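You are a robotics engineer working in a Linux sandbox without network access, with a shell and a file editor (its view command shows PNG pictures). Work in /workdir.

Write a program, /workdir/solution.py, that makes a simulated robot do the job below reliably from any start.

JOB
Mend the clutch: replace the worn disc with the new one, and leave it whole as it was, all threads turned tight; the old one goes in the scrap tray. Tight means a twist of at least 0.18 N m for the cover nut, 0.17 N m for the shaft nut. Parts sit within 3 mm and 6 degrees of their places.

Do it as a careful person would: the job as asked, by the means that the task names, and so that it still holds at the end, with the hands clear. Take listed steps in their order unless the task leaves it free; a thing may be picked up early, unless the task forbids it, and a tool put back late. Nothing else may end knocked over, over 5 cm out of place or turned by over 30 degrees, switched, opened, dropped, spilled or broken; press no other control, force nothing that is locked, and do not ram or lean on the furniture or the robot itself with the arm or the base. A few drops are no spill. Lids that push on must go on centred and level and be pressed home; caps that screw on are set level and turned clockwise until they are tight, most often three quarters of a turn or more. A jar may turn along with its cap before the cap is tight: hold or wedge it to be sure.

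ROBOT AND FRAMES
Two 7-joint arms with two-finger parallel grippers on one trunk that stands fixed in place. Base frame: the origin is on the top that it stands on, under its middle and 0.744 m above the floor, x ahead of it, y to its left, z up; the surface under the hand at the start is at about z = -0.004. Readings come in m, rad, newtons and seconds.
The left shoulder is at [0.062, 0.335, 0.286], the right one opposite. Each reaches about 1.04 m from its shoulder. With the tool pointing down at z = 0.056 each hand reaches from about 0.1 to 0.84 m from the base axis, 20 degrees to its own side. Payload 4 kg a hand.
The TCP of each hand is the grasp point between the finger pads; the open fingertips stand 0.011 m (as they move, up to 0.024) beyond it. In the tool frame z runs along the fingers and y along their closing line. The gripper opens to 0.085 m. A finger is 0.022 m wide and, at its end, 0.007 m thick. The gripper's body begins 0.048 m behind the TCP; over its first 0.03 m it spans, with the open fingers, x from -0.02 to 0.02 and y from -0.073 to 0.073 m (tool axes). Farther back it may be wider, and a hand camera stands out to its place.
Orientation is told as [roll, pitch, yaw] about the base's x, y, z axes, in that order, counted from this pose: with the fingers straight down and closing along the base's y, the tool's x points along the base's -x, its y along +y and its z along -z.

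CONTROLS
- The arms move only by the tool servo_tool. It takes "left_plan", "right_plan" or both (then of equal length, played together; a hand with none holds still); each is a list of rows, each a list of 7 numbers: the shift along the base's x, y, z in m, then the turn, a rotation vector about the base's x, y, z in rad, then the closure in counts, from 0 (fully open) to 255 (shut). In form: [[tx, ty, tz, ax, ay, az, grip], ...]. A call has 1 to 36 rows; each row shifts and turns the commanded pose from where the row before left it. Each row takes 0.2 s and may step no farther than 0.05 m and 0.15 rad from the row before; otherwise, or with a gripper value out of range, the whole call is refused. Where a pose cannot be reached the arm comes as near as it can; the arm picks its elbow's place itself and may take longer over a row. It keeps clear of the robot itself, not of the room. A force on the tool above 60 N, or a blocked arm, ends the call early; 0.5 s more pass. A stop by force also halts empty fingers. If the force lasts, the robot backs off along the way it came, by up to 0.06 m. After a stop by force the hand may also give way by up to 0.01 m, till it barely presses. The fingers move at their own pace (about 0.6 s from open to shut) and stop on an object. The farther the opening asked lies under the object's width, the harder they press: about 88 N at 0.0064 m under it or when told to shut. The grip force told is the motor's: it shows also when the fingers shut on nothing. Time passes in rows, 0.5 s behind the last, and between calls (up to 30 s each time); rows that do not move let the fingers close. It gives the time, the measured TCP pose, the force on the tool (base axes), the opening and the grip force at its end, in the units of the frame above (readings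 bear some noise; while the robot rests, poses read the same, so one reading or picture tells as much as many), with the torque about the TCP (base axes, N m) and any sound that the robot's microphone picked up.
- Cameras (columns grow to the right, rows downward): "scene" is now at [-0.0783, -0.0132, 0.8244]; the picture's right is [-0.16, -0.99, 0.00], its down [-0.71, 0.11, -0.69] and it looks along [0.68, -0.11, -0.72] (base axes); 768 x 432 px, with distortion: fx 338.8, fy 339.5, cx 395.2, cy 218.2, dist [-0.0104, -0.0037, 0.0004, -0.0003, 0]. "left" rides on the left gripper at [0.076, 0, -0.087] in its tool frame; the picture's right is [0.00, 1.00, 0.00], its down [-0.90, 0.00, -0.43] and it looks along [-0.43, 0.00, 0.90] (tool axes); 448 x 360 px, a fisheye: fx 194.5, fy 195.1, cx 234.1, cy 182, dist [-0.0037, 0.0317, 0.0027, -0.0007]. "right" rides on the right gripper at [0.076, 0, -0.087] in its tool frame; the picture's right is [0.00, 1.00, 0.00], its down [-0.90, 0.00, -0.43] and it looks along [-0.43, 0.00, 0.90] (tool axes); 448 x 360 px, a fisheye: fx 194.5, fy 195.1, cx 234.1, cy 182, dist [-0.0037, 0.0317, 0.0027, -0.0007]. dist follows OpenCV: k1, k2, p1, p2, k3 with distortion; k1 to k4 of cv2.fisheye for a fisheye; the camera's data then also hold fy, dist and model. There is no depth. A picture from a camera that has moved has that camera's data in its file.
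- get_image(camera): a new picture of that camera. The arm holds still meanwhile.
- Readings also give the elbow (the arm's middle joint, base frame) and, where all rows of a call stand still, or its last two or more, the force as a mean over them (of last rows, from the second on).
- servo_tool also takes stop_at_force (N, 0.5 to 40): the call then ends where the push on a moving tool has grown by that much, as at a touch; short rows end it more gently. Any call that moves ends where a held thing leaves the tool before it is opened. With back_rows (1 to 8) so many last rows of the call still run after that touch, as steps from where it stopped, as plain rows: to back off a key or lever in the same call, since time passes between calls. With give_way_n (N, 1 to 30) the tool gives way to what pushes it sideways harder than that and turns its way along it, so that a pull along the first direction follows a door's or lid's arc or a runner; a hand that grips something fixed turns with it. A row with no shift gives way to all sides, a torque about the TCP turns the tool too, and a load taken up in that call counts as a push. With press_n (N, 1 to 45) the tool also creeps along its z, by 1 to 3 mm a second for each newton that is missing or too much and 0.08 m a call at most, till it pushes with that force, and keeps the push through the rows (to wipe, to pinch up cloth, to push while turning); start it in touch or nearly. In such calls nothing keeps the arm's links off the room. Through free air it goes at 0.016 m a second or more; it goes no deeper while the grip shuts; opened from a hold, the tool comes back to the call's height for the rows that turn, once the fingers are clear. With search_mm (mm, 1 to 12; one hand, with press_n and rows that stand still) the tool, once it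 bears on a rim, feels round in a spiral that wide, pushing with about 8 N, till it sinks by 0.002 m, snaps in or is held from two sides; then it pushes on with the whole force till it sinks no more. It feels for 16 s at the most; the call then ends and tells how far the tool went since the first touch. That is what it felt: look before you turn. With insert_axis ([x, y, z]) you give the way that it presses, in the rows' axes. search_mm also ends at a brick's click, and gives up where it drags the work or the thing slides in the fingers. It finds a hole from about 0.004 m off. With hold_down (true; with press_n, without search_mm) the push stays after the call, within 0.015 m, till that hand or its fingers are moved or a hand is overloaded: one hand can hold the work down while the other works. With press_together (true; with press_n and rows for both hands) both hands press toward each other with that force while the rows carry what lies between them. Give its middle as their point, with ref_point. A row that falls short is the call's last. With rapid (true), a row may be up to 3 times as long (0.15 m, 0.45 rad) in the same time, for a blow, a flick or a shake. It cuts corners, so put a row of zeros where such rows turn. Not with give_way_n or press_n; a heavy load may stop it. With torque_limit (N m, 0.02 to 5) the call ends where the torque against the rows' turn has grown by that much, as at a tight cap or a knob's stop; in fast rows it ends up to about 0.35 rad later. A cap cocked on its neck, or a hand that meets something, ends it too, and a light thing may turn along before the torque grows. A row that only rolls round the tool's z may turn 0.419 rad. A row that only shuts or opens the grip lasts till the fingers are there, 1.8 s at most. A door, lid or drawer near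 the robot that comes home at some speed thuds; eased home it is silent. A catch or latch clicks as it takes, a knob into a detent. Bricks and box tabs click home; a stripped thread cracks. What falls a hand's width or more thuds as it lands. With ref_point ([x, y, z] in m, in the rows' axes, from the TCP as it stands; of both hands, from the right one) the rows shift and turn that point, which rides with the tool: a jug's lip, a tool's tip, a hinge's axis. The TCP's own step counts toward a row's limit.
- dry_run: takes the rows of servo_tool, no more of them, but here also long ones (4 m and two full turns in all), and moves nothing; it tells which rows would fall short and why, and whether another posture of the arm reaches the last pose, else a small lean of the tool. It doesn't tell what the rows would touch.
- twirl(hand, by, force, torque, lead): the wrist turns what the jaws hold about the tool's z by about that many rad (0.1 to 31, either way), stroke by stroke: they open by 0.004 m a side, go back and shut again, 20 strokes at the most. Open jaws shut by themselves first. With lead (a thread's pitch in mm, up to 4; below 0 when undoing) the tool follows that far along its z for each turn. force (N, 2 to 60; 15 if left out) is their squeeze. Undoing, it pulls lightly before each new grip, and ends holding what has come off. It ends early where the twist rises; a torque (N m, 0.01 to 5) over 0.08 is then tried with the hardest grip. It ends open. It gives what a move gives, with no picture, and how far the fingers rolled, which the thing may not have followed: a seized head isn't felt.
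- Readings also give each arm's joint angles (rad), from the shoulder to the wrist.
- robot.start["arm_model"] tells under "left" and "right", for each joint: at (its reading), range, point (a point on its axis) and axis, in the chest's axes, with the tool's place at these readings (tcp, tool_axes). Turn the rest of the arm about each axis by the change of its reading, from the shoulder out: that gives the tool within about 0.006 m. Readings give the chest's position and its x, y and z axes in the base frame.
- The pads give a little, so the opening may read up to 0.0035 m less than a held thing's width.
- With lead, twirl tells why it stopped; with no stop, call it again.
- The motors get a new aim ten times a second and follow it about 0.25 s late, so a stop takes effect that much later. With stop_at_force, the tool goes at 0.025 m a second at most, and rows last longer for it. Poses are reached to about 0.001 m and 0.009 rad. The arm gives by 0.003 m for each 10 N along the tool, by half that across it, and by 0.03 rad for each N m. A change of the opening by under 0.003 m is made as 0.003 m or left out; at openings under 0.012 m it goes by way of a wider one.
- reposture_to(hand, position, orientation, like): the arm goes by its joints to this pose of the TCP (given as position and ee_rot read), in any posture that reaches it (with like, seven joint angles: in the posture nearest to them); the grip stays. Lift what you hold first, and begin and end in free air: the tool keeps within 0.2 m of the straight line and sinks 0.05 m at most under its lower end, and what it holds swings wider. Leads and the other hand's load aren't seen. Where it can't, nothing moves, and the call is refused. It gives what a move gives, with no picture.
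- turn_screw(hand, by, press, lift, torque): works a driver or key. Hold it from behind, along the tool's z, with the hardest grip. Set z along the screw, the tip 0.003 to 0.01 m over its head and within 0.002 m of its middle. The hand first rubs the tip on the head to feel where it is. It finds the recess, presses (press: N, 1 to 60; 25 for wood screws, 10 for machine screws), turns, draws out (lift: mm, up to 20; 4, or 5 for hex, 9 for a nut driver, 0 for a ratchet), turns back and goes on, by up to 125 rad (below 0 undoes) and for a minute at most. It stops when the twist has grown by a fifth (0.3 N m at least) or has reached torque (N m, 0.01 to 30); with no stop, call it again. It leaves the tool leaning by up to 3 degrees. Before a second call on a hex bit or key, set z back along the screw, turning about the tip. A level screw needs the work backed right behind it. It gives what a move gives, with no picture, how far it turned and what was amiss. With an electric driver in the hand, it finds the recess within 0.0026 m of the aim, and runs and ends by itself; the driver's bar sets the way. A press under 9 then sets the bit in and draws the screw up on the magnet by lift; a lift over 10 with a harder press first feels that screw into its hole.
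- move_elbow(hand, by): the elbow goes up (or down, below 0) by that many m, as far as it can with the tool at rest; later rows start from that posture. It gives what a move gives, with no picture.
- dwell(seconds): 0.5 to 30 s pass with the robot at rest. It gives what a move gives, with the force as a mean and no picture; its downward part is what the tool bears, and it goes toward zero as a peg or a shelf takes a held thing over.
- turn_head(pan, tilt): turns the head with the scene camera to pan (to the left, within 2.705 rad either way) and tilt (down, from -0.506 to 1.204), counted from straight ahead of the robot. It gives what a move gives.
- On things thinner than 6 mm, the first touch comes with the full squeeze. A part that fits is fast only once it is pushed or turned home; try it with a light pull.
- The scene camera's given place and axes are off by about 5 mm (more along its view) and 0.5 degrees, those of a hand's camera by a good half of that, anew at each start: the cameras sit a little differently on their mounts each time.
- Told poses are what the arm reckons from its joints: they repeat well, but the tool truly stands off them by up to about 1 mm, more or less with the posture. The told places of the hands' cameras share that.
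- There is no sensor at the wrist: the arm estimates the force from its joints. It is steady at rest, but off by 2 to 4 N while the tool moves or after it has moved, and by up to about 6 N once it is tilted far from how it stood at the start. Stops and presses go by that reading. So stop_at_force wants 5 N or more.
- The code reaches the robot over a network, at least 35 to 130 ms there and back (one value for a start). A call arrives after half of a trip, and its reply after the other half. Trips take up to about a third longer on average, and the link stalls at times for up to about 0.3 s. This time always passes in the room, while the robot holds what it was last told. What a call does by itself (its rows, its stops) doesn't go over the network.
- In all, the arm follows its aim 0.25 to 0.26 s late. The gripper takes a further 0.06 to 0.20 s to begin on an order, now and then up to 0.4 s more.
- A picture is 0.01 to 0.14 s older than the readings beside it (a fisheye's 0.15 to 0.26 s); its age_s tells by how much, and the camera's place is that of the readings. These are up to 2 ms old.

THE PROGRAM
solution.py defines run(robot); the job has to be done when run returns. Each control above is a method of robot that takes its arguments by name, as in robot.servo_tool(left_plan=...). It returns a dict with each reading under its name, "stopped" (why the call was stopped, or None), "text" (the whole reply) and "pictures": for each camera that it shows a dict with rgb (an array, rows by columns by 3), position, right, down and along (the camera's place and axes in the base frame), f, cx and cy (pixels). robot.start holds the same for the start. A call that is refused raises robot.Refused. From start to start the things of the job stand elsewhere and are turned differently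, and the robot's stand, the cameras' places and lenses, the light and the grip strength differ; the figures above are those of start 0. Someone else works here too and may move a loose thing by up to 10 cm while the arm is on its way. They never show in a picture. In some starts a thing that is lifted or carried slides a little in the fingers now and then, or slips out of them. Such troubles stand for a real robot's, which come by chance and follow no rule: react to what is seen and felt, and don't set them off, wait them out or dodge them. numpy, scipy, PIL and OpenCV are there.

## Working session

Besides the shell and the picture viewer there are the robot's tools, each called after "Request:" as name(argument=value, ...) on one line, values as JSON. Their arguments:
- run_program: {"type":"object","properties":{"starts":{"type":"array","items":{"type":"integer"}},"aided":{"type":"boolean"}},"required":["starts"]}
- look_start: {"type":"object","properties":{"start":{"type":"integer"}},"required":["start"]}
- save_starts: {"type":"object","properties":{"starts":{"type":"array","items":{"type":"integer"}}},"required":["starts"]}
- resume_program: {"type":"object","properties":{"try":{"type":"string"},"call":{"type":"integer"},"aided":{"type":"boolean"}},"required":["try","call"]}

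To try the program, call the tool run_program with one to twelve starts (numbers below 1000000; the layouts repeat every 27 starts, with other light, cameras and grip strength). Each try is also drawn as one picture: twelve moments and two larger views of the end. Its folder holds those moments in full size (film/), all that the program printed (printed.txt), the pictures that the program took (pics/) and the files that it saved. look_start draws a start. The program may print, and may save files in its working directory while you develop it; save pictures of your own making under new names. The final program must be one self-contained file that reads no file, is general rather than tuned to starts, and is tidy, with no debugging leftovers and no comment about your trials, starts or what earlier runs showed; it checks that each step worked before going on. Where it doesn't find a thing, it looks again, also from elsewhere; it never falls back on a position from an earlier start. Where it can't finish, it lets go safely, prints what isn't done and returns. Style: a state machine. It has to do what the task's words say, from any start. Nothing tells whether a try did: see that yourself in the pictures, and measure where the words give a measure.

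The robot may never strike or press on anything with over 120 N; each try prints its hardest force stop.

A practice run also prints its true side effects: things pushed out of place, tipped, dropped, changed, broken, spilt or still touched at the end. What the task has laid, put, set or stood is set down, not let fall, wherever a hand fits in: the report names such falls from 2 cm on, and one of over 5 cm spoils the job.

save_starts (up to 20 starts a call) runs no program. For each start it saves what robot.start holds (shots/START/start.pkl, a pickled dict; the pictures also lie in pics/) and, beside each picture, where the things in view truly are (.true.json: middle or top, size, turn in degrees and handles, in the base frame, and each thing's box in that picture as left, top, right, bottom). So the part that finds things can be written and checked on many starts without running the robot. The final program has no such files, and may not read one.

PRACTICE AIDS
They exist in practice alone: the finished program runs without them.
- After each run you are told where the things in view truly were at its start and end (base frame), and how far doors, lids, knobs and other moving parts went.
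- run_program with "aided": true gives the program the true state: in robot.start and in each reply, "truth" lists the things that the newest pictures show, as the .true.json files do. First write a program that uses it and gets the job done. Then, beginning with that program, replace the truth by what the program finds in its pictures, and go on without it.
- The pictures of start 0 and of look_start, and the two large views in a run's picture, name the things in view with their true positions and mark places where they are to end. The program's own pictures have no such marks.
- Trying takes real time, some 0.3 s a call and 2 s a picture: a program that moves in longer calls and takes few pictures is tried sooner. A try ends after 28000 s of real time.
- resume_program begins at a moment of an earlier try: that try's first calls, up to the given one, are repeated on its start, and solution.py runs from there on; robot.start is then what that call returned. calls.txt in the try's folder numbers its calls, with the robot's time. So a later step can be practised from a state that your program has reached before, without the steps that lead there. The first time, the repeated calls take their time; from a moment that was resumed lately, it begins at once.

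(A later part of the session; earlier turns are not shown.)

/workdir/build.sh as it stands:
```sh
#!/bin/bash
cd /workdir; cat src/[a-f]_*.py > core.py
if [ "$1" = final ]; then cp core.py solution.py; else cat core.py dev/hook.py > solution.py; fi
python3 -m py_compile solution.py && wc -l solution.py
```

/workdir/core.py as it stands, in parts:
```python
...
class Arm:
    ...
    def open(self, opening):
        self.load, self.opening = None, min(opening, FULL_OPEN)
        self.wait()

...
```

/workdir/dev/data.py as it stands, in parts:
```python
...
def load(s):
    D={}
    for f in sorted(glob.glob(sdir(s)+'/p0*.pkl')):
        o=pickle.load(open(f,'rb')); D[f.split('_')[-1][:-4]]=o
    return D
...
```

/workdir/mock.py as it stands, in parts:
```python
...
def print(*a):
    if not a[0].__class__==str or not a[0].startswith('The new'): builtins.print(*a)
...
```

Request:
run_program(starts=[196,250,277,210,237,264,241,268,187])

```text
start 196: the program ran to its end; ended at 2167 s after 1444 calls; force stops 0; side effects: none; picture: runs/044_start196/film.png
truly, at the start (base frame, m): new disc middle [0.059, -0.202, 0.009], turned 127.0 degrees; clutch cover middle [0.303, 0.179, 0.071], turned -96.0 degrees; belt pulley middle [0.303, 0.179, 0.117], turned -96.0 degrees; cover nut middle [0.311, 0.259, 0.065], turned -84.0 degrees; cover nut middle [0.295, 0.1, 0.064], turned -96.0 degrees; shaft nut middle [0.303, 0.179, 0.135], turned -96.0 degrees; scrap tray top [0.201, -0.021, 0.002], turned -80.0 degrees; leaflet middle [0.406, -0.203, 0.137], turned 84.0 degrees; leaflet middle [0.522, 0.227, 0.137], turned -96.0 degrees; eyelet bar middle [0.637, -0.096, 0.008], turned 84.0 degrees; scrap tray middle [0.201, -0.021, 0.009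], turned -80.0 degrees
truly, at the end (base frame, m): clutch cover middle [0.302, 0.179, 0.071], turned -96.0 degrees; belt pulley middle [0.302, 0.179, 0.117], turned -108.0 degrees; cover nut middle [0.311, 0.259, 0.064], turned -127.0 degrees; cover nut middle [0.295, 0.1, 0.064], turned -174.0 degrees; shaft nut middle [0.303, 0.179, 0.135], turned -20.0 degrees; worn disc middle [0.202, -0.023, 0.013], turned 119.0 degrees; scrap tray top [0.201, -0.021, 0.002], turned -80.0 degrees; square mast middle [0.351, 0.657, 0.114], turned -96.0 degrees; overlock cone middle [0.246, 0.708, 0.049], turned -96.0 degrees; overlock cone middle [0.156, 0.717, 0.049], turned -96.0 degrees; leaflet middle [0.484, -0.694, 0.137], turned -96.0 degrees; cone adapter middle [0.168, 0.836, 0.02], turned -96.0 degrees; overlock cone middle [0.237, 0.618, 0.049], turned -96.0 degrees; thread guide arm middle [0.245, 0.919, 0.009], turned -96.0 degrees; thread stand base middle [0.377, 0.905, 0.042], turned -96.0 degrees; overlock cone middle [0.147, 0.627, 0.049], turned -96.0 degrees
park pulley: it slipped out of the fingers
The new disc is in, the nuts are tight and the worn disc lies in the scrap tray.

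start 250: the program ran to its end; ended at 1773 s after 1026 calls; force stops 0; side effects: none; picture: runs/044_start250/film.png
truly, at the start (base frame, m): new disc middle [0.059, -0.202, 0.009], turned 127.0 degrees; clutch cover middle [0.303, 0.179, 0.071], turned -96.0 degrees; belt pulley middle [0.303, 0.179, 0.117], turned -96.0 degrees; cover nut middle [0.311, 0.259, 0.065], turned -84.0 degrees; cover nut middle [0.295, 0.1, 0.064], turned -96.0 degrees; shaft nut middle [0.303, 0.179, 0.135], turned -96.0 degrees; scrap tray top [0.201, -0.021, 0.002], turned -80.0 degrees; leaflet middle [0.522, 0.227, 0.137], turned -96.0 degrees; leaflet middle [0.406, -0.203, 0.137], turned 84.0 degrees; scrap tray middle [0.201, -0.021, 0.009], turned -80.0 degrees; square mast middle [0.351, 0.657, 0.114], turned -96.0 degrees
truly, at the end (base frame, m): clutch cover middle [0.303, 0.179, 0.071], turned -96.0 degrees; belt pulley middle [0.302, 0.179, 0.117], turned -96.0 degrees; cover nut middle [0.311, 0.259, 0.064], turned -147.0 degrees; cover nut middle [0.295, 0.1, 0.064], turned -16.0 degrees; shaft nut middle [0.303, 0.179, 0.135], turned 164.0 degrees; worn disc middle [0.204, -0.019, 0.013], turned 124.0 degrees; scrap tray top [0.201, -0.021, 0.002], turned -80.0 degrees; square mast middle [0.351, 0.657, 0.114], turned -96.0 degrees; overlock cone middle [0.246, 0.708, 0.049], turned -96.0 degrees; overlock cone middle [0.156, 0.717, 0.049], turned -96.0 degrees; leaflet middle [0.484, -0.694, 0.137], turned -96.0 degrees; cone adapter middle [0.168, 0.836, 0.02], turned -96.0 degrees; overlock cone middle [0.237, 0.618, 0.049], turned -96.0 degrees; thread guide arm middle [0.245, 0.919, 0.009], turned -96.0 degrees; thread stand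 base middle [0.377, 0.905, 0.042], turned -96.0 degrees; overlock cone middle [0.147, 0.627, 0.049], turned -96.0 degrees
The new disc is in, the nuts are tight and the worn disc lies in the scrap tray.

start 277: the program ran to its end; ended at 1912 s after 1223 calls; force stops 0; side effects: none; picture: runs/044_start277/film.png
truly, at the start (base frame, m): new disc middle [0.059, -0.202, 0.009], turned 127.0 degrees; clutch cover middle [0.303, 0.179, 0.071], turned -96.0 degrees; belt pulley middle [0.303, 0.179, 0.117], turned -96.0 degrees; cover nut middle [0.311, 0.259, 0.065], turned -84.0 degrees; cover nut middle [0.295, 0.1, 0.064], turned -96.0 degrees; shaft nut middle [0.303, 0.179, 0.135], turned -96.0 degrees; scrap tray top [0.201, -0.021, 0.002], turned -80.0 degrees; leaflet middle [0.522, 0.227, 0.137], turned -96.0 degrees; leaflet middle [0.406, -0.203, 0.137], turned 84.0 degrees; square mast middle [0.351, 0.657, 0.114], turned -96.0 degrees; eyelet bar middle [0.637, -0.096, 0.008], turned 84.0 degrees; overlock cone middle [0.237, 0.618, 0.049], turned -96.0 degrees; mast block middle [0.351, 0.657, 0.013], turned -96.0 degrees; leaflet middle [0.614, 0.66, 0.137], turned 84.0 degrees; scrap tray middle [0.201, -0.021, 0.009], turned -80.0 degrees
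truly, at the end (base frame, m): clutch cover middle [0.302, 0.179, 0.071], turned -95.0 degrees; belt pulley middle [0.303, 0.18, 0.117], turned -96.0 degrees; cover nut middle [0.311, 0.259, 0.064], turned -160.0 degrees; cover nut middle [0.295, 0.1, 0.064], turned -167.0 degrees; shaft nut middle [0.303, 0.179, 0.135], turned -19.0 degrees; worn disc middle [0.199, -0.022, 0.013], turned 68.0 degrees; scrap tray top [0.202, -0.021, 0.002], turned -80.0 degrees; square mast middle [0.351, 0.657, 0.114], turned -96.0 degrees; overlock cone middle [0.156, 0.717, 0.049], turned -96.0 degrees; leaflet middle [0.484, -0.694, 0.137], turned -96.0 degrees; cone adapter middle [0.168, 0.836, 0.02], turned -96.0 degrees; overlock cone middle [0.237, 0.618, 0.049], turned -96.0 degrees; thread guide arm middle [0.245, 0.919, 0.009], turned -96.0 degrees; thread stand base middle [0.377, 0.905, 0.042], turned -96.0 degrees; mast block middle [0.351, 0.657, 0.013], turned -96.0 degrees
The new disc is in, the nuts are tight and the worn disc lies in the scrap tray.

start 210: the program ran to its end; ended at 1958 s after 1368 calls; force stops 0; side effects: none; picture: runs/044_start210/film.png
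truly, at the start (base frame, m): new disc middle [0.194, 0.151, 0.009], turned 49.0 degrees; clutch cover middle [0.313, 0.399, 0.067], turned -94.0 degrees; belt pulley middle [0.313, 0.399, 0.11], turned -94.0 degrees; cover nut middle [0.318, 0.473, 0.06], turned -94.0 degrees; cover nut middle [0.308, 0.324, 0.06], turned -94.0 degrees; shaft nut middle [0.313, 0.399, 0.126], turned -94.0 degrees; scrap tray top [0.161, -0.076, 0.003], turned -31.0 degrees; leaflet middle [0.531, 0.454, 0.135], turned -94.0 degrees; leaflet middle [0.428, 0.02, 0.135], turned 86.0 degrees
truly, at the end (base frame, m): clutch cover middle [0.313, 0.399, 0.067], turned -94.0 degrees; belt pulley middle [0.313, 0.399, 0.11], turned -94.0 degrees; cover nut middle [0.318, 0.473, 0.06], turned -176.0 degrees; cover nut middle [0.308, 0.324, 0.06], turned -91.0 degrees; shaft nut middle [0.313, 0.399, 0.126], turned -3.0 degrees; worn disc middle [0.162, -0.079, 0.013], turned 85.0 degrees; scrap tray top [0.161, -0.076, 0.003], turned -31.0 degrees; overlock cone middle [0.239, 0.925, 0.046], turned -94.0 degrees; overlock cone middle [0.143, 0.841, 0.046], turned -94.0 degrees; overlock cone middle [0.15, 0.931, 0.046], turned -94.0 degrees; leaflet middle [0.524, -0.909, 0.135], turned 86.0 degrees
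The new disc is in, the nuts are tight and the worn disc lies in the scrap tray.

start 237: the program ran to its end; ended at 2039 s after 1364 calls; force stops 0; side effects: none; picture: runs/044_start237/film.png
truly, at the start (base frame, m): new disc middle [0.194, 0.151, 0.009], turned 49.0 degrees; clutch cover middle [0.313, 0.399, 0.067], turned -94.0 degrees; belt pulley middle [0.313, 0.399, 0.11], turned -94.0 degrees; cover nut middle [0.318, 0.473, 0.06], turned -94.0 degrees; cover nut middle [0.308, 0.324, 0.06], turned -94.0 degrees; shaft nut middle [0.313, 0.399, 0.126], turned -94.0 degrees; scrap tray top [0.161, -0.076, 0.003], turned -31.0 degrees; leaflet middle [0.428, 0.02, 0.135], turned 86.0 degrees; leaflet middle [0.531, 0.454, 0.135], turned -94.0 degrees; scrap tray middle [0.161, -0.076, 0.01], turned -31.0 degrees; eyelet bar middle [0.655, 0.134, 0.008], turned 86.0 degrees
truly, at the end (base frame, m): clutch cover middle [0.313, 0.398, 0.067], turned -94.0 degrees; belt pulley middle [0.313, 0.398, 0.11], turned -94.0 degrees; cover nut middle [0.318, 0.473, 0.06], turned -56.0 degrees; cover nut middle [0.308, 0.324, 0.06], turned -40.0 degrees; shaft nut middle [0.313, 0.399, 0.126], turned -13.0 degrees; worn disc middle [0.161, -0.076, 0.013], turned -159.0 degrees; scrap tray top [0.162, -0.077, 0.003], turned -31.0 degrees; overlock cone middle [0.143, 0.841, 0.046], turned -94.0 degrees; overlock cone middle [0.15, 0.931, 0.046], turned -94.0 degrees; leaflet middle [0.524, -0.909, 0.135], turned 86.0 degrees
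pick_up shaft nut: it is not where it was
The new disc is in, the nuts are tight and the worn disc lies in the scrap tray.

start 264: the program ran to its end; ended at 1684 s after 988 calls; force stops 0; side effects: none; picture: runs/044_start264/film.png
truly, at the start (base frame, m): new disc middle [0.194, 0.151, 0.009], turned 49.0 degrees; clutch cover middle [0.313, 0.399, 0.067], turned -94.0 degrees; belt pulley middle [0.313, 0.399, 0.11], turned -94.0 degrees; cover nut middle [0.318, 0.473, 0.06], turned -94.0 degrees; cover nut middle [0.308, 0.324, 0.06], turned -94.0 degrees; shaft nut middle [0.313, 0.399, 0.126], turned -94.0 degrees; scrap tray top [0.162, -0.076, 0.003], turned -31.0 degrees; leaflet middle [0.428, 0.02, 0.135], turned 86.0 degrees; leaflet middle [0.531, 0.454, 0.135], turned -94.0 degrees; scrap tray middle [0.162, -0.076, 0.01], turned -31.0 degrees
truly, at the end (base frame, m): clutch cover middle [0.313, 0.398, 0.067], turned -94.0 degrees; belt pulley middle [0.313, 0.399, 0.11], turned 54.0 degrees; cover nut middle [0.318, 0.473, 0.06], turned 93.0 degrees; cover nut middle [0.308, 0.324, 0.06], turned -50.0 degrees; shaft nut middle [0.313, 0.399, 0.126], turned 71.0 degrees; worn disc middle [0.161, -0.077, 0.013], turned -139.0 degrees; scrap tray top [0.162, -0.076, 0.003], turned -31.0 degrees; overlock cone middle [0.233, 0.835, 0.046], turned -94.0 degrees; overlock cone middle [0.239, 0.925, 0.046], turned -94.0 degrees; overlock cone middle [0.143, 0.842, 0.046], turned -94.0 degrees; overlock cone middle [0.149, 0.931, 0.046], turned -94.0 degrees; leaflet middle [0.524, -0.909, 0.135], turned 86.0 degrees
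park pulley: it slipped out of the fingers
the cover nut has slid in the fingers: taking it anew
The new disc is in, the nuts are tight and the worn disc lies in the scrap tray.

start 241: the program ran to its end; ended at 1988 s after 1130 calls; force stops 0; side effects: none; picture: runs/044_start241/film.png
truly, at the start (base frame, m): new disc middle [0.197, -0.173, 0.011], turned -34.0 degrees; clutch cover middle [0.262, 0.259, 0.072], turned -84.0 degrees; belt pulley middle [0.262, 0.259, 0.117], turned -84.0 degrees; cover nut middle [0.255, 0.338, 0.065], turned -84.0 degrees; cover nut middle [0.27, 0.181, 0.065], turned -84.0 degrees; shaft nut middle [0.262, 0.259, 0.137], turned 83.0 degrees; scrap tray top [0.175, 0.076, 0.004], turned -161.0 degrees; leaflet middle [0.44, -0.095, 0.136], turned 96.0 degrees; leaflet middle [0.468, 0.35, 0.136], turned -84.0 degrees; scrap tray middle [0.175, 0.076, 0.011], turned -161.0 degrees; square mast middle [0.215, 0.737, 0.115], turned -84.0 degrees; leaflet middle [0.472, 0.793, 0.136], turned 96.0 degrees; eyelet bar middle [0.645, 0.056, 0.01], turned 96.0 degrees; mast block middle [0.215, 0.737, 0.014], turned -84.0 degrees; overlock cone middle [0.11, 0.676, 0.046], turned -84.0 degrees; waistband patch middle [0.652, 0.666, 0.019], turned 96.0 degrees
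truly, at the end (base frame, m): new disc middle [0.263, 0.26, 0.046], turned 111.0 degrees; clutch cover middle [0.263, 0.259, 0.072], turned -84.0 degrees; belt pulley middle [0.263, 0.26, 0.117], turned -85.0 degrees; cover nut middle [0.255, 0.338, 0.065], turned -33.0 degrees; cover nut middle [0.27, 0.181, 0.065], turned -61.0 degrees; shaft nut middle [0.262, 0.259, 0.135], turned -64.0 degrees; worn disc middle [0.176, 0.073, 0.015], turned -81.0 degrees; scrap tray top [0.175, 0.076, 0.004], turned -161.0 degrees; square mast middle [0.215, 0.737, 0.115], turned -84.0 degrees; leaflet middle [0.472, 0.793, 0.136], turned 96.0 degrees; mast block middle [0.215, 0.737, 0.014], turned -84.0 degrees; overlock cone middle [0.101, 0.766, 0.046], turned -84.0 degrees; overlock cone middle [0.11, 0.676, 0.046], turned -84.0 degrees
The new disc is in, the nuts are tight and the worn disc lies in the scrap tray.

start 268: the program ran to its end; ended at 1831 s after 1026 calls; force stops 0; side effects: none; picture: runs/044_start268/film.png
truly, at the start (base frame, m): new disc middle [0.197, -0.173, 0.011], turned -34.0 degrees; clutch cover middle [0.262, 0.259, 0.072], turned -84.0 degrees; belt pulley middle [0.262, 0.259, 0.117], turned -84.0 degrees; cover nut middle [0.255, 0.338, 0.065], turned -84.0 degrees; cover nut middle [0.27, 0.181, 0.065], turned -84.0 degrees; shaft nut middle [0.262, 0.259, 0.137], turned 83.0 degrees; scrap tray top [0.175, 0.076, 0.004], turned -161.0 degrees; leaflet middle [0.44, -0.095, 0.136], turned 96.0 degrees; leaflet middle [0.468, 0.35, 0.136], turned -84.0 degrees; scrap tray middle [0.175, 0.076, 0.011], turned -161.0 degrees; eyelet bar middle [0.645, 0.056, 0.01], turned 96.0 degrees; square mast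 middle [0.215, 0.737, 0.115], turned -84.0 degrees
truly, at the end (base frame, m): new disc middle [0.263, 0.26, 0.046], turned 112.0 degrees; clutch cover middle [0.262, 0.259, 0.072], turned -84.0 degrees; belt pulley middle [0.262, 0.26, 0.117], turned -84.0 degrees; cover nut middle [0.255, 0.338, 0.065], turned -53.0 degrees; cover nut middle [0.27, 0.181, 0.065], turned -149.0 degrees; shaft nut middle [0.262, 0.259, 0.135], turned -65.0 degrees; worn disc middle [0.176, 0.075, 0.015], turned -81.0 degrees; scrap tray top [0.175, 0.076, 0.004], turned -161.0 degrees; square mast middle [0.215, 0.737, 0.115], turned -84.0 degrees; leaflet middle [0.472, 0.793, 0.136], turned 96.0 degrees; overlock cone middle [0.101, 0.766, 0.046], turned -84.0 degrees; mast block middle [0.215, 0.737, 0.014], turned -84.0 degrees; overlock cone middle [0.11, 0.676, 0.046], turned -84.0 degrees
The new disc is in, the nuts are tight and the worn disc lies in the scrap tray.

start 187: the program ran to its end; ended at 1908 s after 1100 calls; force stops 0; side effects: none; picture: runs/044_start187/film.png
truly, at the start (base frame, m): new disc middle [0.197, -0.173, 0.011], turned -34.0 degrees; clutch cover middle [0.262, 0.259, 0.072], turned -84.0 degrees; belt pulley middle [0.262, 0.259, 0.117], turned -84.0 degrees; cover nut middle [0.255, 0.338, 0.065], turned -84.0 degrees; cover nut middle [0.27, 0.181, 0.065], turned -84.0 degrees; shaft nut middle [0.262, 0.259, 0.137], turned 83.0 degrees; scrap tray top [0.175, 0.076, 0.004], turned -161.0 degrees; leaflet middle [0.44, -0.095, 0.136], turned 96.0 degrees; leaflet middle [0.468, 0.35, 0.136], turned -84.0 degrees; scrap tray middle [0.175, 0.076, 0.011], turned -161.0 degrees; eyelet bar middle [0.645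, 0.056, 0.01], turned 96.0 degrees
truly, at the end (base frame, m): new disc middle [0.262, 0.259, 0.046], turned 109.0 degrees; clutch cover middle [0.262, 0.259, 0.072], turned -84.0 degrees; belt pulley middle [0.263, 0.259, 0.117], turned -83.0 degrees; cover nut middle [0.255, 0.338, 0.065], turned -84.0 degrees; cover nut middle [0.27, 0.181, 0.065], turned 130.0 degrees; shaft nut middle [0.262, 0.259, 0.135], turned -64.0 degrees; worn disc middle [0.176, 0.074, 0.015], turned -46.0 degrees; scrap tray top [0.175, 0.076, 0.004], turned -161.0 degrees; square mast middle [0.215, 0.737, 0.115], turned -84.0 degrees; leaflet middle [0.472, 0.793, 0.136], turned 96.0 degrees; overlock cone middle [0.101, 0.766, 0.046], turned -84.0 degrees; mast block middle [0.215, 0.737, 0.014], turned -84.0 degrees; overlock cone middle [0.11, 0.676, 0.046], turned -84.0 degrees
fit new disc: it slipped out of the fingers
the spring has slid in the fingers: taking it anew
pick_up cover nut: it is not where it was
The new disc is in, the nuts are tight and the worn disc lies in the scrap tray.
```

```bash
cd /workdir && rm -rf src_044 && cp -r src src_044 && ./build.sh final && cat tw2.py && python3 - <<'E'
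import pickle,glob,re,numpy as np
np.set_printoptions(suppress=True,precision=2,linewidth=200)
for d in sorted(glob.glob('/workdir/runs/044_*')):
    st,rec=pickle.load(open(d+'/rec.pkl','rb'))
    lean=[i+1 for i,(n,k,o) in enumerate(rec) if 'leant' in o.get('text','')]
    rp=[(i+1,np.array(rec[i-1][2][k['hand']+'_joint angles'])[[1,2,4]]) for i,(n,k,o) in enumerate(rec) if n=='reposture_to'][2:]
    log=open(d+'/log.txt').read()
    print(d[-8:],'leant',lean,'refused',log.count('REFUSED'),'elbow',sum(n=='move_elbow' for n,k,o in rec),'unwind',*[f'{a}{b}' for a,b in rp])
E
```

```text
1673 solution.py
import sys,re,glob
import numpy as np
for d in sorted(glob.glob('runs/%s_*'%sys.argv[1])):
    s=open(d+'/log.txt').read(); r=[]
    for b in s.split('== ')[1:]:
        if b.startswith('tighten'):
            t=[float(x) for x in re.findall(r'stroke (\S+)',b)]; g=[int(x) for x in re.findall(r' g(\d+)',b)]
            r.append('n%d %.2f(min %.2f) g%d p%s'%(len(t),np.mean(t[-5:]),min(t[-5:]),max(g),re.findall(r'feel_height \[(\S+)\]',b)[-1]))
    print(d[9:],' | '.join(r))
start187 leant [] refused 0 elbow 58 unwind 470[ 0.14  2.62 -0.07]
start196 leant [] refused 0 elbow 39 unwind 708[ 0.07 -2.59  0.49]
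start210 leant [] refused 0 elbow 37 unwind 724[-0.06 -2.49  0.28]
start237 leant [] refused 0 elbow 49 unwind 641[ 0.15  2.45 -0.22]
start241 leant [] refused 0 elbow 38 unwind
start250 leant [] refused 0 elbow 61 unwind 480[-0.2   0.61 -0.27] 576[ 0.07 -2.63  0.49]
start264 leant [] refused 0 elbow 46 unwind
start268 leant [] refused 0 elbow 46 unwind 463[ 0.19  2.67 -0.09]
start277 leant [] refused 0 elbow 44 unwind 629[-0.34 -2.77  0.26]
```

```bash
cd /workdir && python3 tw2.py 044; python3 tw2.py 043 2>/dev/null; cmp core.py solution.py && echo "solution = final build"; python3 -m pyflakes solution.py 2>&1 | head; awk 'length>120' solution.py; grep -nE "open\(['\"]|pickle|truth|start [0-9]|run [0-9]" solution.py
```

```text
start187 n17 0.50(min 0.38) g31 p0.7 | n18 0.60(min 0.50) g31 p0.8 | n12 0.65(min 0.51) g31 p0.5
start196 n56 0.37(min 0.26) g52 p0.8 | n33 0.20(min 0.15) g52 p0.6 | n19 0.51(min 0.46) g51 p0.5
start210 n22 0.50(min 0.36) g47 p0.5 | n37 0.50(min 0.37) g48 p0.3 | n19 0.76(min 0.61) g46 p0.6
start237 n30 0.37(min 0.30) g50 p0.6 | n30 0.36(min 0.27) g54 p0.2 | n36 0.37(min 0.33) g56 p0.3
start241 n27 0.40(min 0.30) g52 p0.7 | n29 0.39(min 0.28) g51 p0.6 | n19 0.47(min 0.43) g35 p0.3
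start250 n19 0.57(min 0.45) g37 p-0.0 | n18 0.63(min 0.54) g39 p0.2 | n13 0.66(min 0.50) g37 p0.5
start264 n18 0.60(min 0.54) g50 p0.5 | n12 0.49(min 0.43) g50 p0.3 | n11 0.74(min 0.72) g50 p0.4
start268 n18 0.48(min 0.31) g57 p0.5 | n19 0.47(min 0.30) g56 p0.8 | n12 0.51(min 0.44) g50 p0.6
start277 n36 0.63(min 0.54) g41 p0.8 | n18 0.53(min 0.46) g40 p0.8 | n13 0.81(min 0.78) g40 p0.5
start189 n18 0.42(min 0.31) g61 p0.5 | n17 0.43(min 0.26) g69 p0.2 | n13 0.49(min 0.45) g36 p0.5
start190 n11 0.57(min 0.48) g37 p0.6 | n11 0.53(min 0.36) g41 p0.6 | n11 0.90(min 0.70) g43 p0.6
start191 n11 0.62(min 0.51) g46 p0.4 | n12 0.52(min 0.49) g45 p0.2 | n12 0.84(min 0.75) g46 p0.5
start196 
start198 n24 0.34(min 0.25) g49 p0.5 | n26 0.33(min 0.24) g49 p0.4 | n19 0.46(min 0.42) g48 p0.5
start204 n11 0.41(min 0.37) g38 p0.7 | n11 0.51(min 0.49) g33 p0.6 | n13 0.37(min 0.35) g33 p0.4
start206 n18 0.69(min 0.38) g82 p0.4 | n17 0.62(min 0.49) g82 p0.2 | n13 0.52(min 0.31) g43 p0.4
start210 
start214 n15 0.89(min 0.80) g51 p0.6 | n17 0.96(min 0.86) g51 p0.4 | n12 1.28(min 1.22) g46 p0.7
start223 n38 0.35(min 0.32) g36 p0.5 | n20 0.38(min 0.27) g37 p0.6 | n13 0.46(min 0.39) g41 p0.5
start237 
start241 
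solution = final build
python3.13: No module named pyflakes
```

```bash
cd /workdir && ls && wc -l solution.py && ls tries 2>/dev/null | tail -15
```

```text
__pycache__
all.sh
br.sh
build.sh
clr.py
cmpm.py
core.py
dev
drops.py
ds.py
ed.py
elb.py
elb2.py
ev.py
ev.sh
ev1.py
jq.py
lg.sh
lst.py
mock.py
mont.py
moved.py
off.py
ov.py
pics
pv.py
rmap.py
rs.sh
runs
shots
slide.py
solution.py
solution_041.py
src
src_017
src_023
src_031
src_034
src_041
src_044
start0
t1.py
t2.py
t20.py
t21.py
t3.py
t30.py
t4.py
t40.py
t41.py
t42.py
t43.py
t44.py
t45.py
t46.py
t5.py
t6.py
t7.py
t8.py
truth.pkl
tw.py
tw2.py
tx.py
v
why.py
1673 solution.py
```

```bash
cd /workdir && cat build.sh && cat tw2.py && grep -n "^def \|^class \|    def " solution.py
```

```text
#!/bin/bash
cd /workdir; cat src/[a-f]_*.py > core.py
if [ "$1" = final ]; then cp core.py solution.py; else cat core.py dev/hook.py > solution.py; fi
python3 -m py_compile solution.py && wc -l solution.py
import sys,re,glob
import numpy as np
for d in sorted(glob.glob('runs/%s_*'%sys.argv[1])):
    s=open(d+'/log.txt').read(); r=[]
    for b in s.split('== ')[1:]:
        if b.startswith('tighten'):
            t=[float(x) for x in re.findall(r'stroke (\S+)',b)]; g=[int(x) for x in re.findall(r' g(\d+)',b)]
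            r.append('n%d %.2f(min %.2f) g%d p%s'%(len(t),np.mean(t[-5:]),min(t[-5:]),max(g),re.findall(r'feel_height \[(\S+)\]',b)[-1]))
    print(d[9:],' | '.join(r))
44:class Trouble(Exception):
48:def unit(angle):
54:def apart(a, b):
59:def box_gap(points, middle, yaw, half_sides):
65:def column_gap(points, columns):
75:def level_grid(centre, half_x, half_y, step):
81:def finger_tip(opening):
91:class View:
94:    def __init__(self, picture):
104:    def mount(self, tool, error):
111:    def project(self, points):
123:    def sample(self, image, points):
129:    def hide_fingers(self, tcp, opening):
138:    def name_colours(self, green):
157:    def share(self, colour, middle, half_side):
161:    def bare_bench(self, tape):
169:    def edge_strength(self, centres, circles):
181:    def fit_circles(self, guess, circles, reach):
189:def bench_tone(views):
203:def ring_scores(views, rings, grid):
219:def match_rings(views, rings, grid, handicap=0.0):
233:class Tray:
240:    def gap(self, points):
244:def tray_likeness(views, grid):
248:def fit_tray(view, guess, sides):
264:def lies_in_tray(view, disc):
270:def lies_flat(view, place, part):
277:def shows_sleeve(view, place, nut):
282:def find_studs(views, axis):
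291:def adjust(views, points, faces, reach):
299:    def misfit(unknowns):
309:def find_ears(view, place, cover):
317:def find_ear_holes(view, place, angle, size):
326:class Room:
331:    def __init__(self, views, known):
355:    def find_tape(self, views):
364:    def cells(self, points):
367:    def gap(self, points):
372:    def clearance(self, arm, poses, columns=(), load=None):
386:    def as_far_as_free(self, arm, start, end):
391:    def free_radius(self, points):
407:def tool_axes(poses):
413:def finger_line(poses):
417:def changed(pose, rise=0.0, roll=0.0):
421:def rolled(pose, roll):
425:class Slipped(Trouble):
429:class Missing(Trouble):
433:class Arm:
436:    def __init__(self, robot, side):
445:    def reading(self, name):
449:    def tcp(self):
453:    def axes(self):
456:    def azimuth(self, points):
460:    def facing(self, tcp, tilt=0.0):
463:    def aloft(self, distance, azimuth, tilt=0.0, height=SAFE_HEIGHT):
467:    def viewpoint(self, place):
474:    def balls(self, poses):
493:    def joints(self, poses):
502:    def to_polar(self, pose):
507:    def from_polar(self, polar):
520:    def drawn_in(self, pose):
523:    def legs(self, goal, height, shortcut=0.0):
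546:    def steps(places, axes):
552:    def send(self, shifts, turns, way=None, **options):
576:    def arrives(self):
582:    def take_stock(self, way=None):
591:    def follow(self, poses):
602:    def line(self, pose, step=0.035):
606:    def nudge(self, rise):
611:    def creep(self, height, force=7.0):
618:    def feel_for_hole(self):
621:    def roll(self, angle, rise=0.0, step=0.2):
629:    def wait(self, rows=1, **options):
632:    def open(self, opening):
636:    def grip(self, width, squeeze):
645:    def close_on(self, least):
653:    def holds(self, width):
656:    def raise_elbow(self):
663:    def twisted(self):
668:    def rise(self):
674:    def unfold(self, pose):
681:    def look(self):
693:class Part:
716:    def scaled(self, size):
721:    def radius(self):
725:    def extent(self):
729:    def small(self):
733:    def flared(self):
737:    def on_its_head(self):
740:    def note_turned_over(self):
744:    def circles(self):
749:    def face(self):
757:    def rings(self):
771:    def attitudes(self):
775:    def grasp(self, places, headings, tilt):
817:class Job:
820:    def __init__(self, robot):
836:    def forget_failures(self):
843:    def run(self):
851:    def after(self, state, trouble):
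861:    def note_trouble(self, part, trouble):
876:    def survey(self):
907:    def measure(self):
951:    def lay_out(self, studs):
962:    def work_cost(self, arm):
967:    def choose(self):
978:    def take_off(self):
997:    def pick_up(self):
1022:    def stand_up(self):
1036:    def turn_over(self):
1061:    def deliver(self):
1070:    def park(self):
1080:    def scrap(self):
1097:    def fit(self):
1123:    def retake(self):
1128:    def tighten(self):
1155:    def search(self):
1161:    def recover(self):
1174:    def finish(self):
1179:    def give_up(self):
1194:    def cover_nuts(self):
1198:    def stud_angle(self):
1203:    def roll_along(angle, pose):
1207:    def note_axis(self, nut):
1215:    def pose_at_clutch(self, part, place):
1221:    def clear_height(self, part, pose):
1226:    def over_clutch(self, pose, part):
1231:    def reach_in(self, part, pose):
1241:    def lower_to(self, pose):
1250:    def withdraw(self):
1259:    def feel_height(self, expected):
1269:    def roll_range(self, pose):
1274:    def comes_free(self):
1287:    def unscrew(self, nut, pose):
1307:    def stroke(self, nut, start, turn, squeeze):
1321:    def sink_into_place(self, part, pose):
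1335:    def wiggle(self):
1345:    def find_thread(self, nut, pose):
1363:    def centre_on(self, part, pose):
1376:    def take_hold(self, part, arm, tilt):
1384:    def seen_in_hand(self, view):
1388:    def set_down(self, pose, slack):
1409:    def look(self, arm):
1414:    def tour(self, arm, stops):
1423:    def inspect(self, part, view):
1442:    def likeness(self, part, views, grid):
1454:    def look_for(self, likeness, around):
1474:    def on_bench(self, point):
1477:    def columns(self, but=None, clutch=True):
1490:    def best_pose(self, part, grasp, places, as_now=False):
1516:    def room_around(self, part, points):
1524:    def gap_to_parts(self, part, spots):
1533:    def free_spots(self, part):
1540:    def spot_costs(self, part, grasp, spots):
1552:    def parking_spot(self, part, grasp):
1562:    def grasp_for(self, part):
1574:    def grasp_costs(self, part, place):
1577:    def only(self, grasp):
1580:    def route(self, part, starts, wanted):
1599:    def other(self, arm):
1602:    def use(self, arm):
1610:    def rest_pose(arm):
1613:    def rest(self, arm):
1618:    def fly(arm, goal):
1624:    def travel(self, arm, goal):
1634:    def unwind(self, arm):
1644:    def cross(self, arm, goal):
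1657:    def way_cost(self, arm, poses):
1672:def run(robot):
```

```bash
cd /workdir && sed -n 1128,1154p solution.py && sed -n 1307,1320p solution.py && python3 tw2.py 044 && grep -n "stroke\|== " runs/044_start196/log.txt | tail -130 | cut -c1-110 | awk 'NR%1==0' | sed -n 40,110p
```

```text
    def tighten(self):
        """Runs a nut down, turns it on with ever more squeeze until it is tight, and feels that it is down."""
        nut, arm = self.part, self.use(self.worker)
        pose = self.pose_at_clutch(nut, nut.home + 0.0015 * UP)
        if apart(arm.pose, pose) > 0.005 or arm.pose[2] > pose[2] + 0.015:
            self.reach_in(nut, pose)
        low, high = self.roll_range(pose)
        twists = [0.0]
        while min(twists[-2:]) < 0.25 and (len(twists) - 1) * (high - low) < THREAD:
            twists.append(self.stroke(nut, rolled(pose, high), high - low, LIGHT))
        for squeeze in (LIGHT, FIRM, HARD, HARD, HARD):
            twist = np.mean([self.stroke(nut, changed(pose, roll=0.4), 0.8, squeeze) for _ in range(5)])
            if twist > (TIGHT if squeeze == HARD else WELL_TIGHT):
                break
        arm.line(changed(pose, nut.height - nut.floor + 0.012))
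        arm.open(nut.width / 2)
        proud = self.feel_height(nut.home[2] + nut.height) - nut.home[2] - nut.height
        nut.place = nut.home + max(proud, 0.0) * UP
        self.withdraw()
        if proud > 0.003:
            nut.state = "askew"
            raise Trouble("it does not run down")
        if twist < TIGHT:
            raise Trouble("it does not get tight")
        nut.state = "fitted"
        return self.choose

    def stroke(self, nut, start, turn, squeeze):
        """Turns a nut clockwise once, the fingers slipping on it when it is tight. Returns the twist."""
        arm = self.worker
        if arm.opening < nut.width:
            arm.open(nut.width + 0.009)
        if abs(start[5] - arm.pose[5]) > 0.1:
            arm.roll(start[5] - arm.pose[5])
        arm.line(start)
        arm.grip(nut.width, squeeze)
        arm.roll(-turn, -nut.pitch * turn / (2 * np.pi))
        loaded = arm.reading("torque")[2]
        arm.open(nut.width + 0.009)
        return loaded - arm.reading("torque")[2]

start187 n17 0.50(min 0.38) g31 p0.7 | n18 0.60(min 0.50) g31 p0.8 | n12 0.65(min 0.51) g31 p0.5
start196 n56 0.37(min 0.26) g52 p0.8 | n33 0.20(min 0.15) g52 p0.6 | n19 0.51(min 0.46) g51 p0.5
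start210 n22 0.50(min 0.36) g47 p0.5 | n37 0.50(min 0.37) g48 p0.3 | n19 0.76(min 0.61) g46 p0.6
start237 n30 0.37(min 0.30) g50 p0.6 | n30 0.36(min 0.27) g54 p0.2 | n36 0.37(min 0.33) g56 p0.3
start241 n27 0.40(min 0.30) g52 p0.7 | n29 0.39(min 0.28) g51 p0.6 | n19 0.47(min 0.43) g35 p0.3
start250 n19 0.57(min 0.45) g37 p-0.0 | n18 0.63(min 0.54) g39 p0.2 | n13 0.66(min 0.50) g37 p0.5
start264 n18 0.60(min 0.54) g50 p0.5 | n12 0.49(min 0.43) g50 p0.3 | n11 0.74(min 0.72) g50 p0.4
start268 n18 0.48(min 0.31) g57 p0.5 | n19 0.47(min 0.30) g56 p0.8 | n12 0.51(min 0.44) g50 p0.6
start277 n36 0.63(min 0.54) g41 p0.8 | n18 0.53(min 0.46) g40 p0.8 | n13 0.81(min 0.78) g40 p0.5
1079:  .. stroke 0.10
1085:  .. stroke 0.09
1091:  .. stroke 0.12
1097:  .. stroke 0.07
1103:  .. stroke 0.11
1109:  .. stroke 0.11
1115:  .. stroke 0.13
1121:  .. stroke 0.07
1127:  .. stroke 0.15
1133:  .. stroke 0.06
1139:  .. stroke 0.05
1145:  .. stroke 0.14
1151:  .. stroke 0.06
1157:  .. stroke 0.07
1163:  .. stroke 0.31
1169:  .. stroke 0.39
1175:  .. stroke 0.26
1181:  .. stroke 0.30
1187:  .. stroke 0.37
1193:  .. stroke 0.40
1199:  .. stroke 0.42
1205:  .. stroke 0.41
1211:  .. stroke 0.36
1217:  .. stroke 0.26
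1225:== pick_up cover nut t=1508 call 1055
1249:== deliver cover nut t=1533 call 1073
1251:== fit cover nut t=1533 call 1073
1267:== tighten cover nut t=1551 call 1086
1275:  .. stroke -0.06
1281:  .. stroke -0.03
1287:  .. stroke 0.04
1293:  .. stroke -0.06
1299:  .. stroke -0.01
1305:  .. stroke -0.01
1311:  .. stroke -0.02
1317:  .. stroke -0.02
1323:  .. stroke -0.05
1329:  .. stroke -0.11
1335:  .. stroke -0.01
1341:  .. stroke -0.03
1347:  .. stroke 0.22
1353:  .. stroke 0.17
1359:  .. stroke 0.13
1365:  .. stroke 0.04
1371:  .. stroke 0.09
1377:  .. stroke 0.10
1383:  .. stroke 0.10
1389:  .. stroke 0.14
1395:  .. stroke 0.17
1401:  .. stroke 0.11
1407:  .. stroke 0.12
1413:  .. stroke 0.29
1419:  .. stroke 0.11
1425:  .. stroke 0.15
1431:  .. stroke 0.18
1437:  .. stroke 0.10
1443:  .. stroke 0.15
1449:  .. stroke 0.22
1455:  .. stroke 0.22
1461:  .. stroke 0.24
1467:  .. stroke 0.18
1475:== pick_up spacer t=1834 call 1258
1495:== deliver spacer t=1851 call 1273
1497:== fit spacer t=1851 call 1273
1508:== pick_up pulley t=1862 call 1282
1527:== deliver pulley t=1881 call 1296
1529:== fit pulley t=1881 call 1296
1540:== pick_up shaft nut t=1894 call 1305
1566:== deliver shaft nut t=1921 call 1325
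1568:== fit shaft nut t=1921 call 1325
1585:== tighten shaft nut t=1943 call 1339
```

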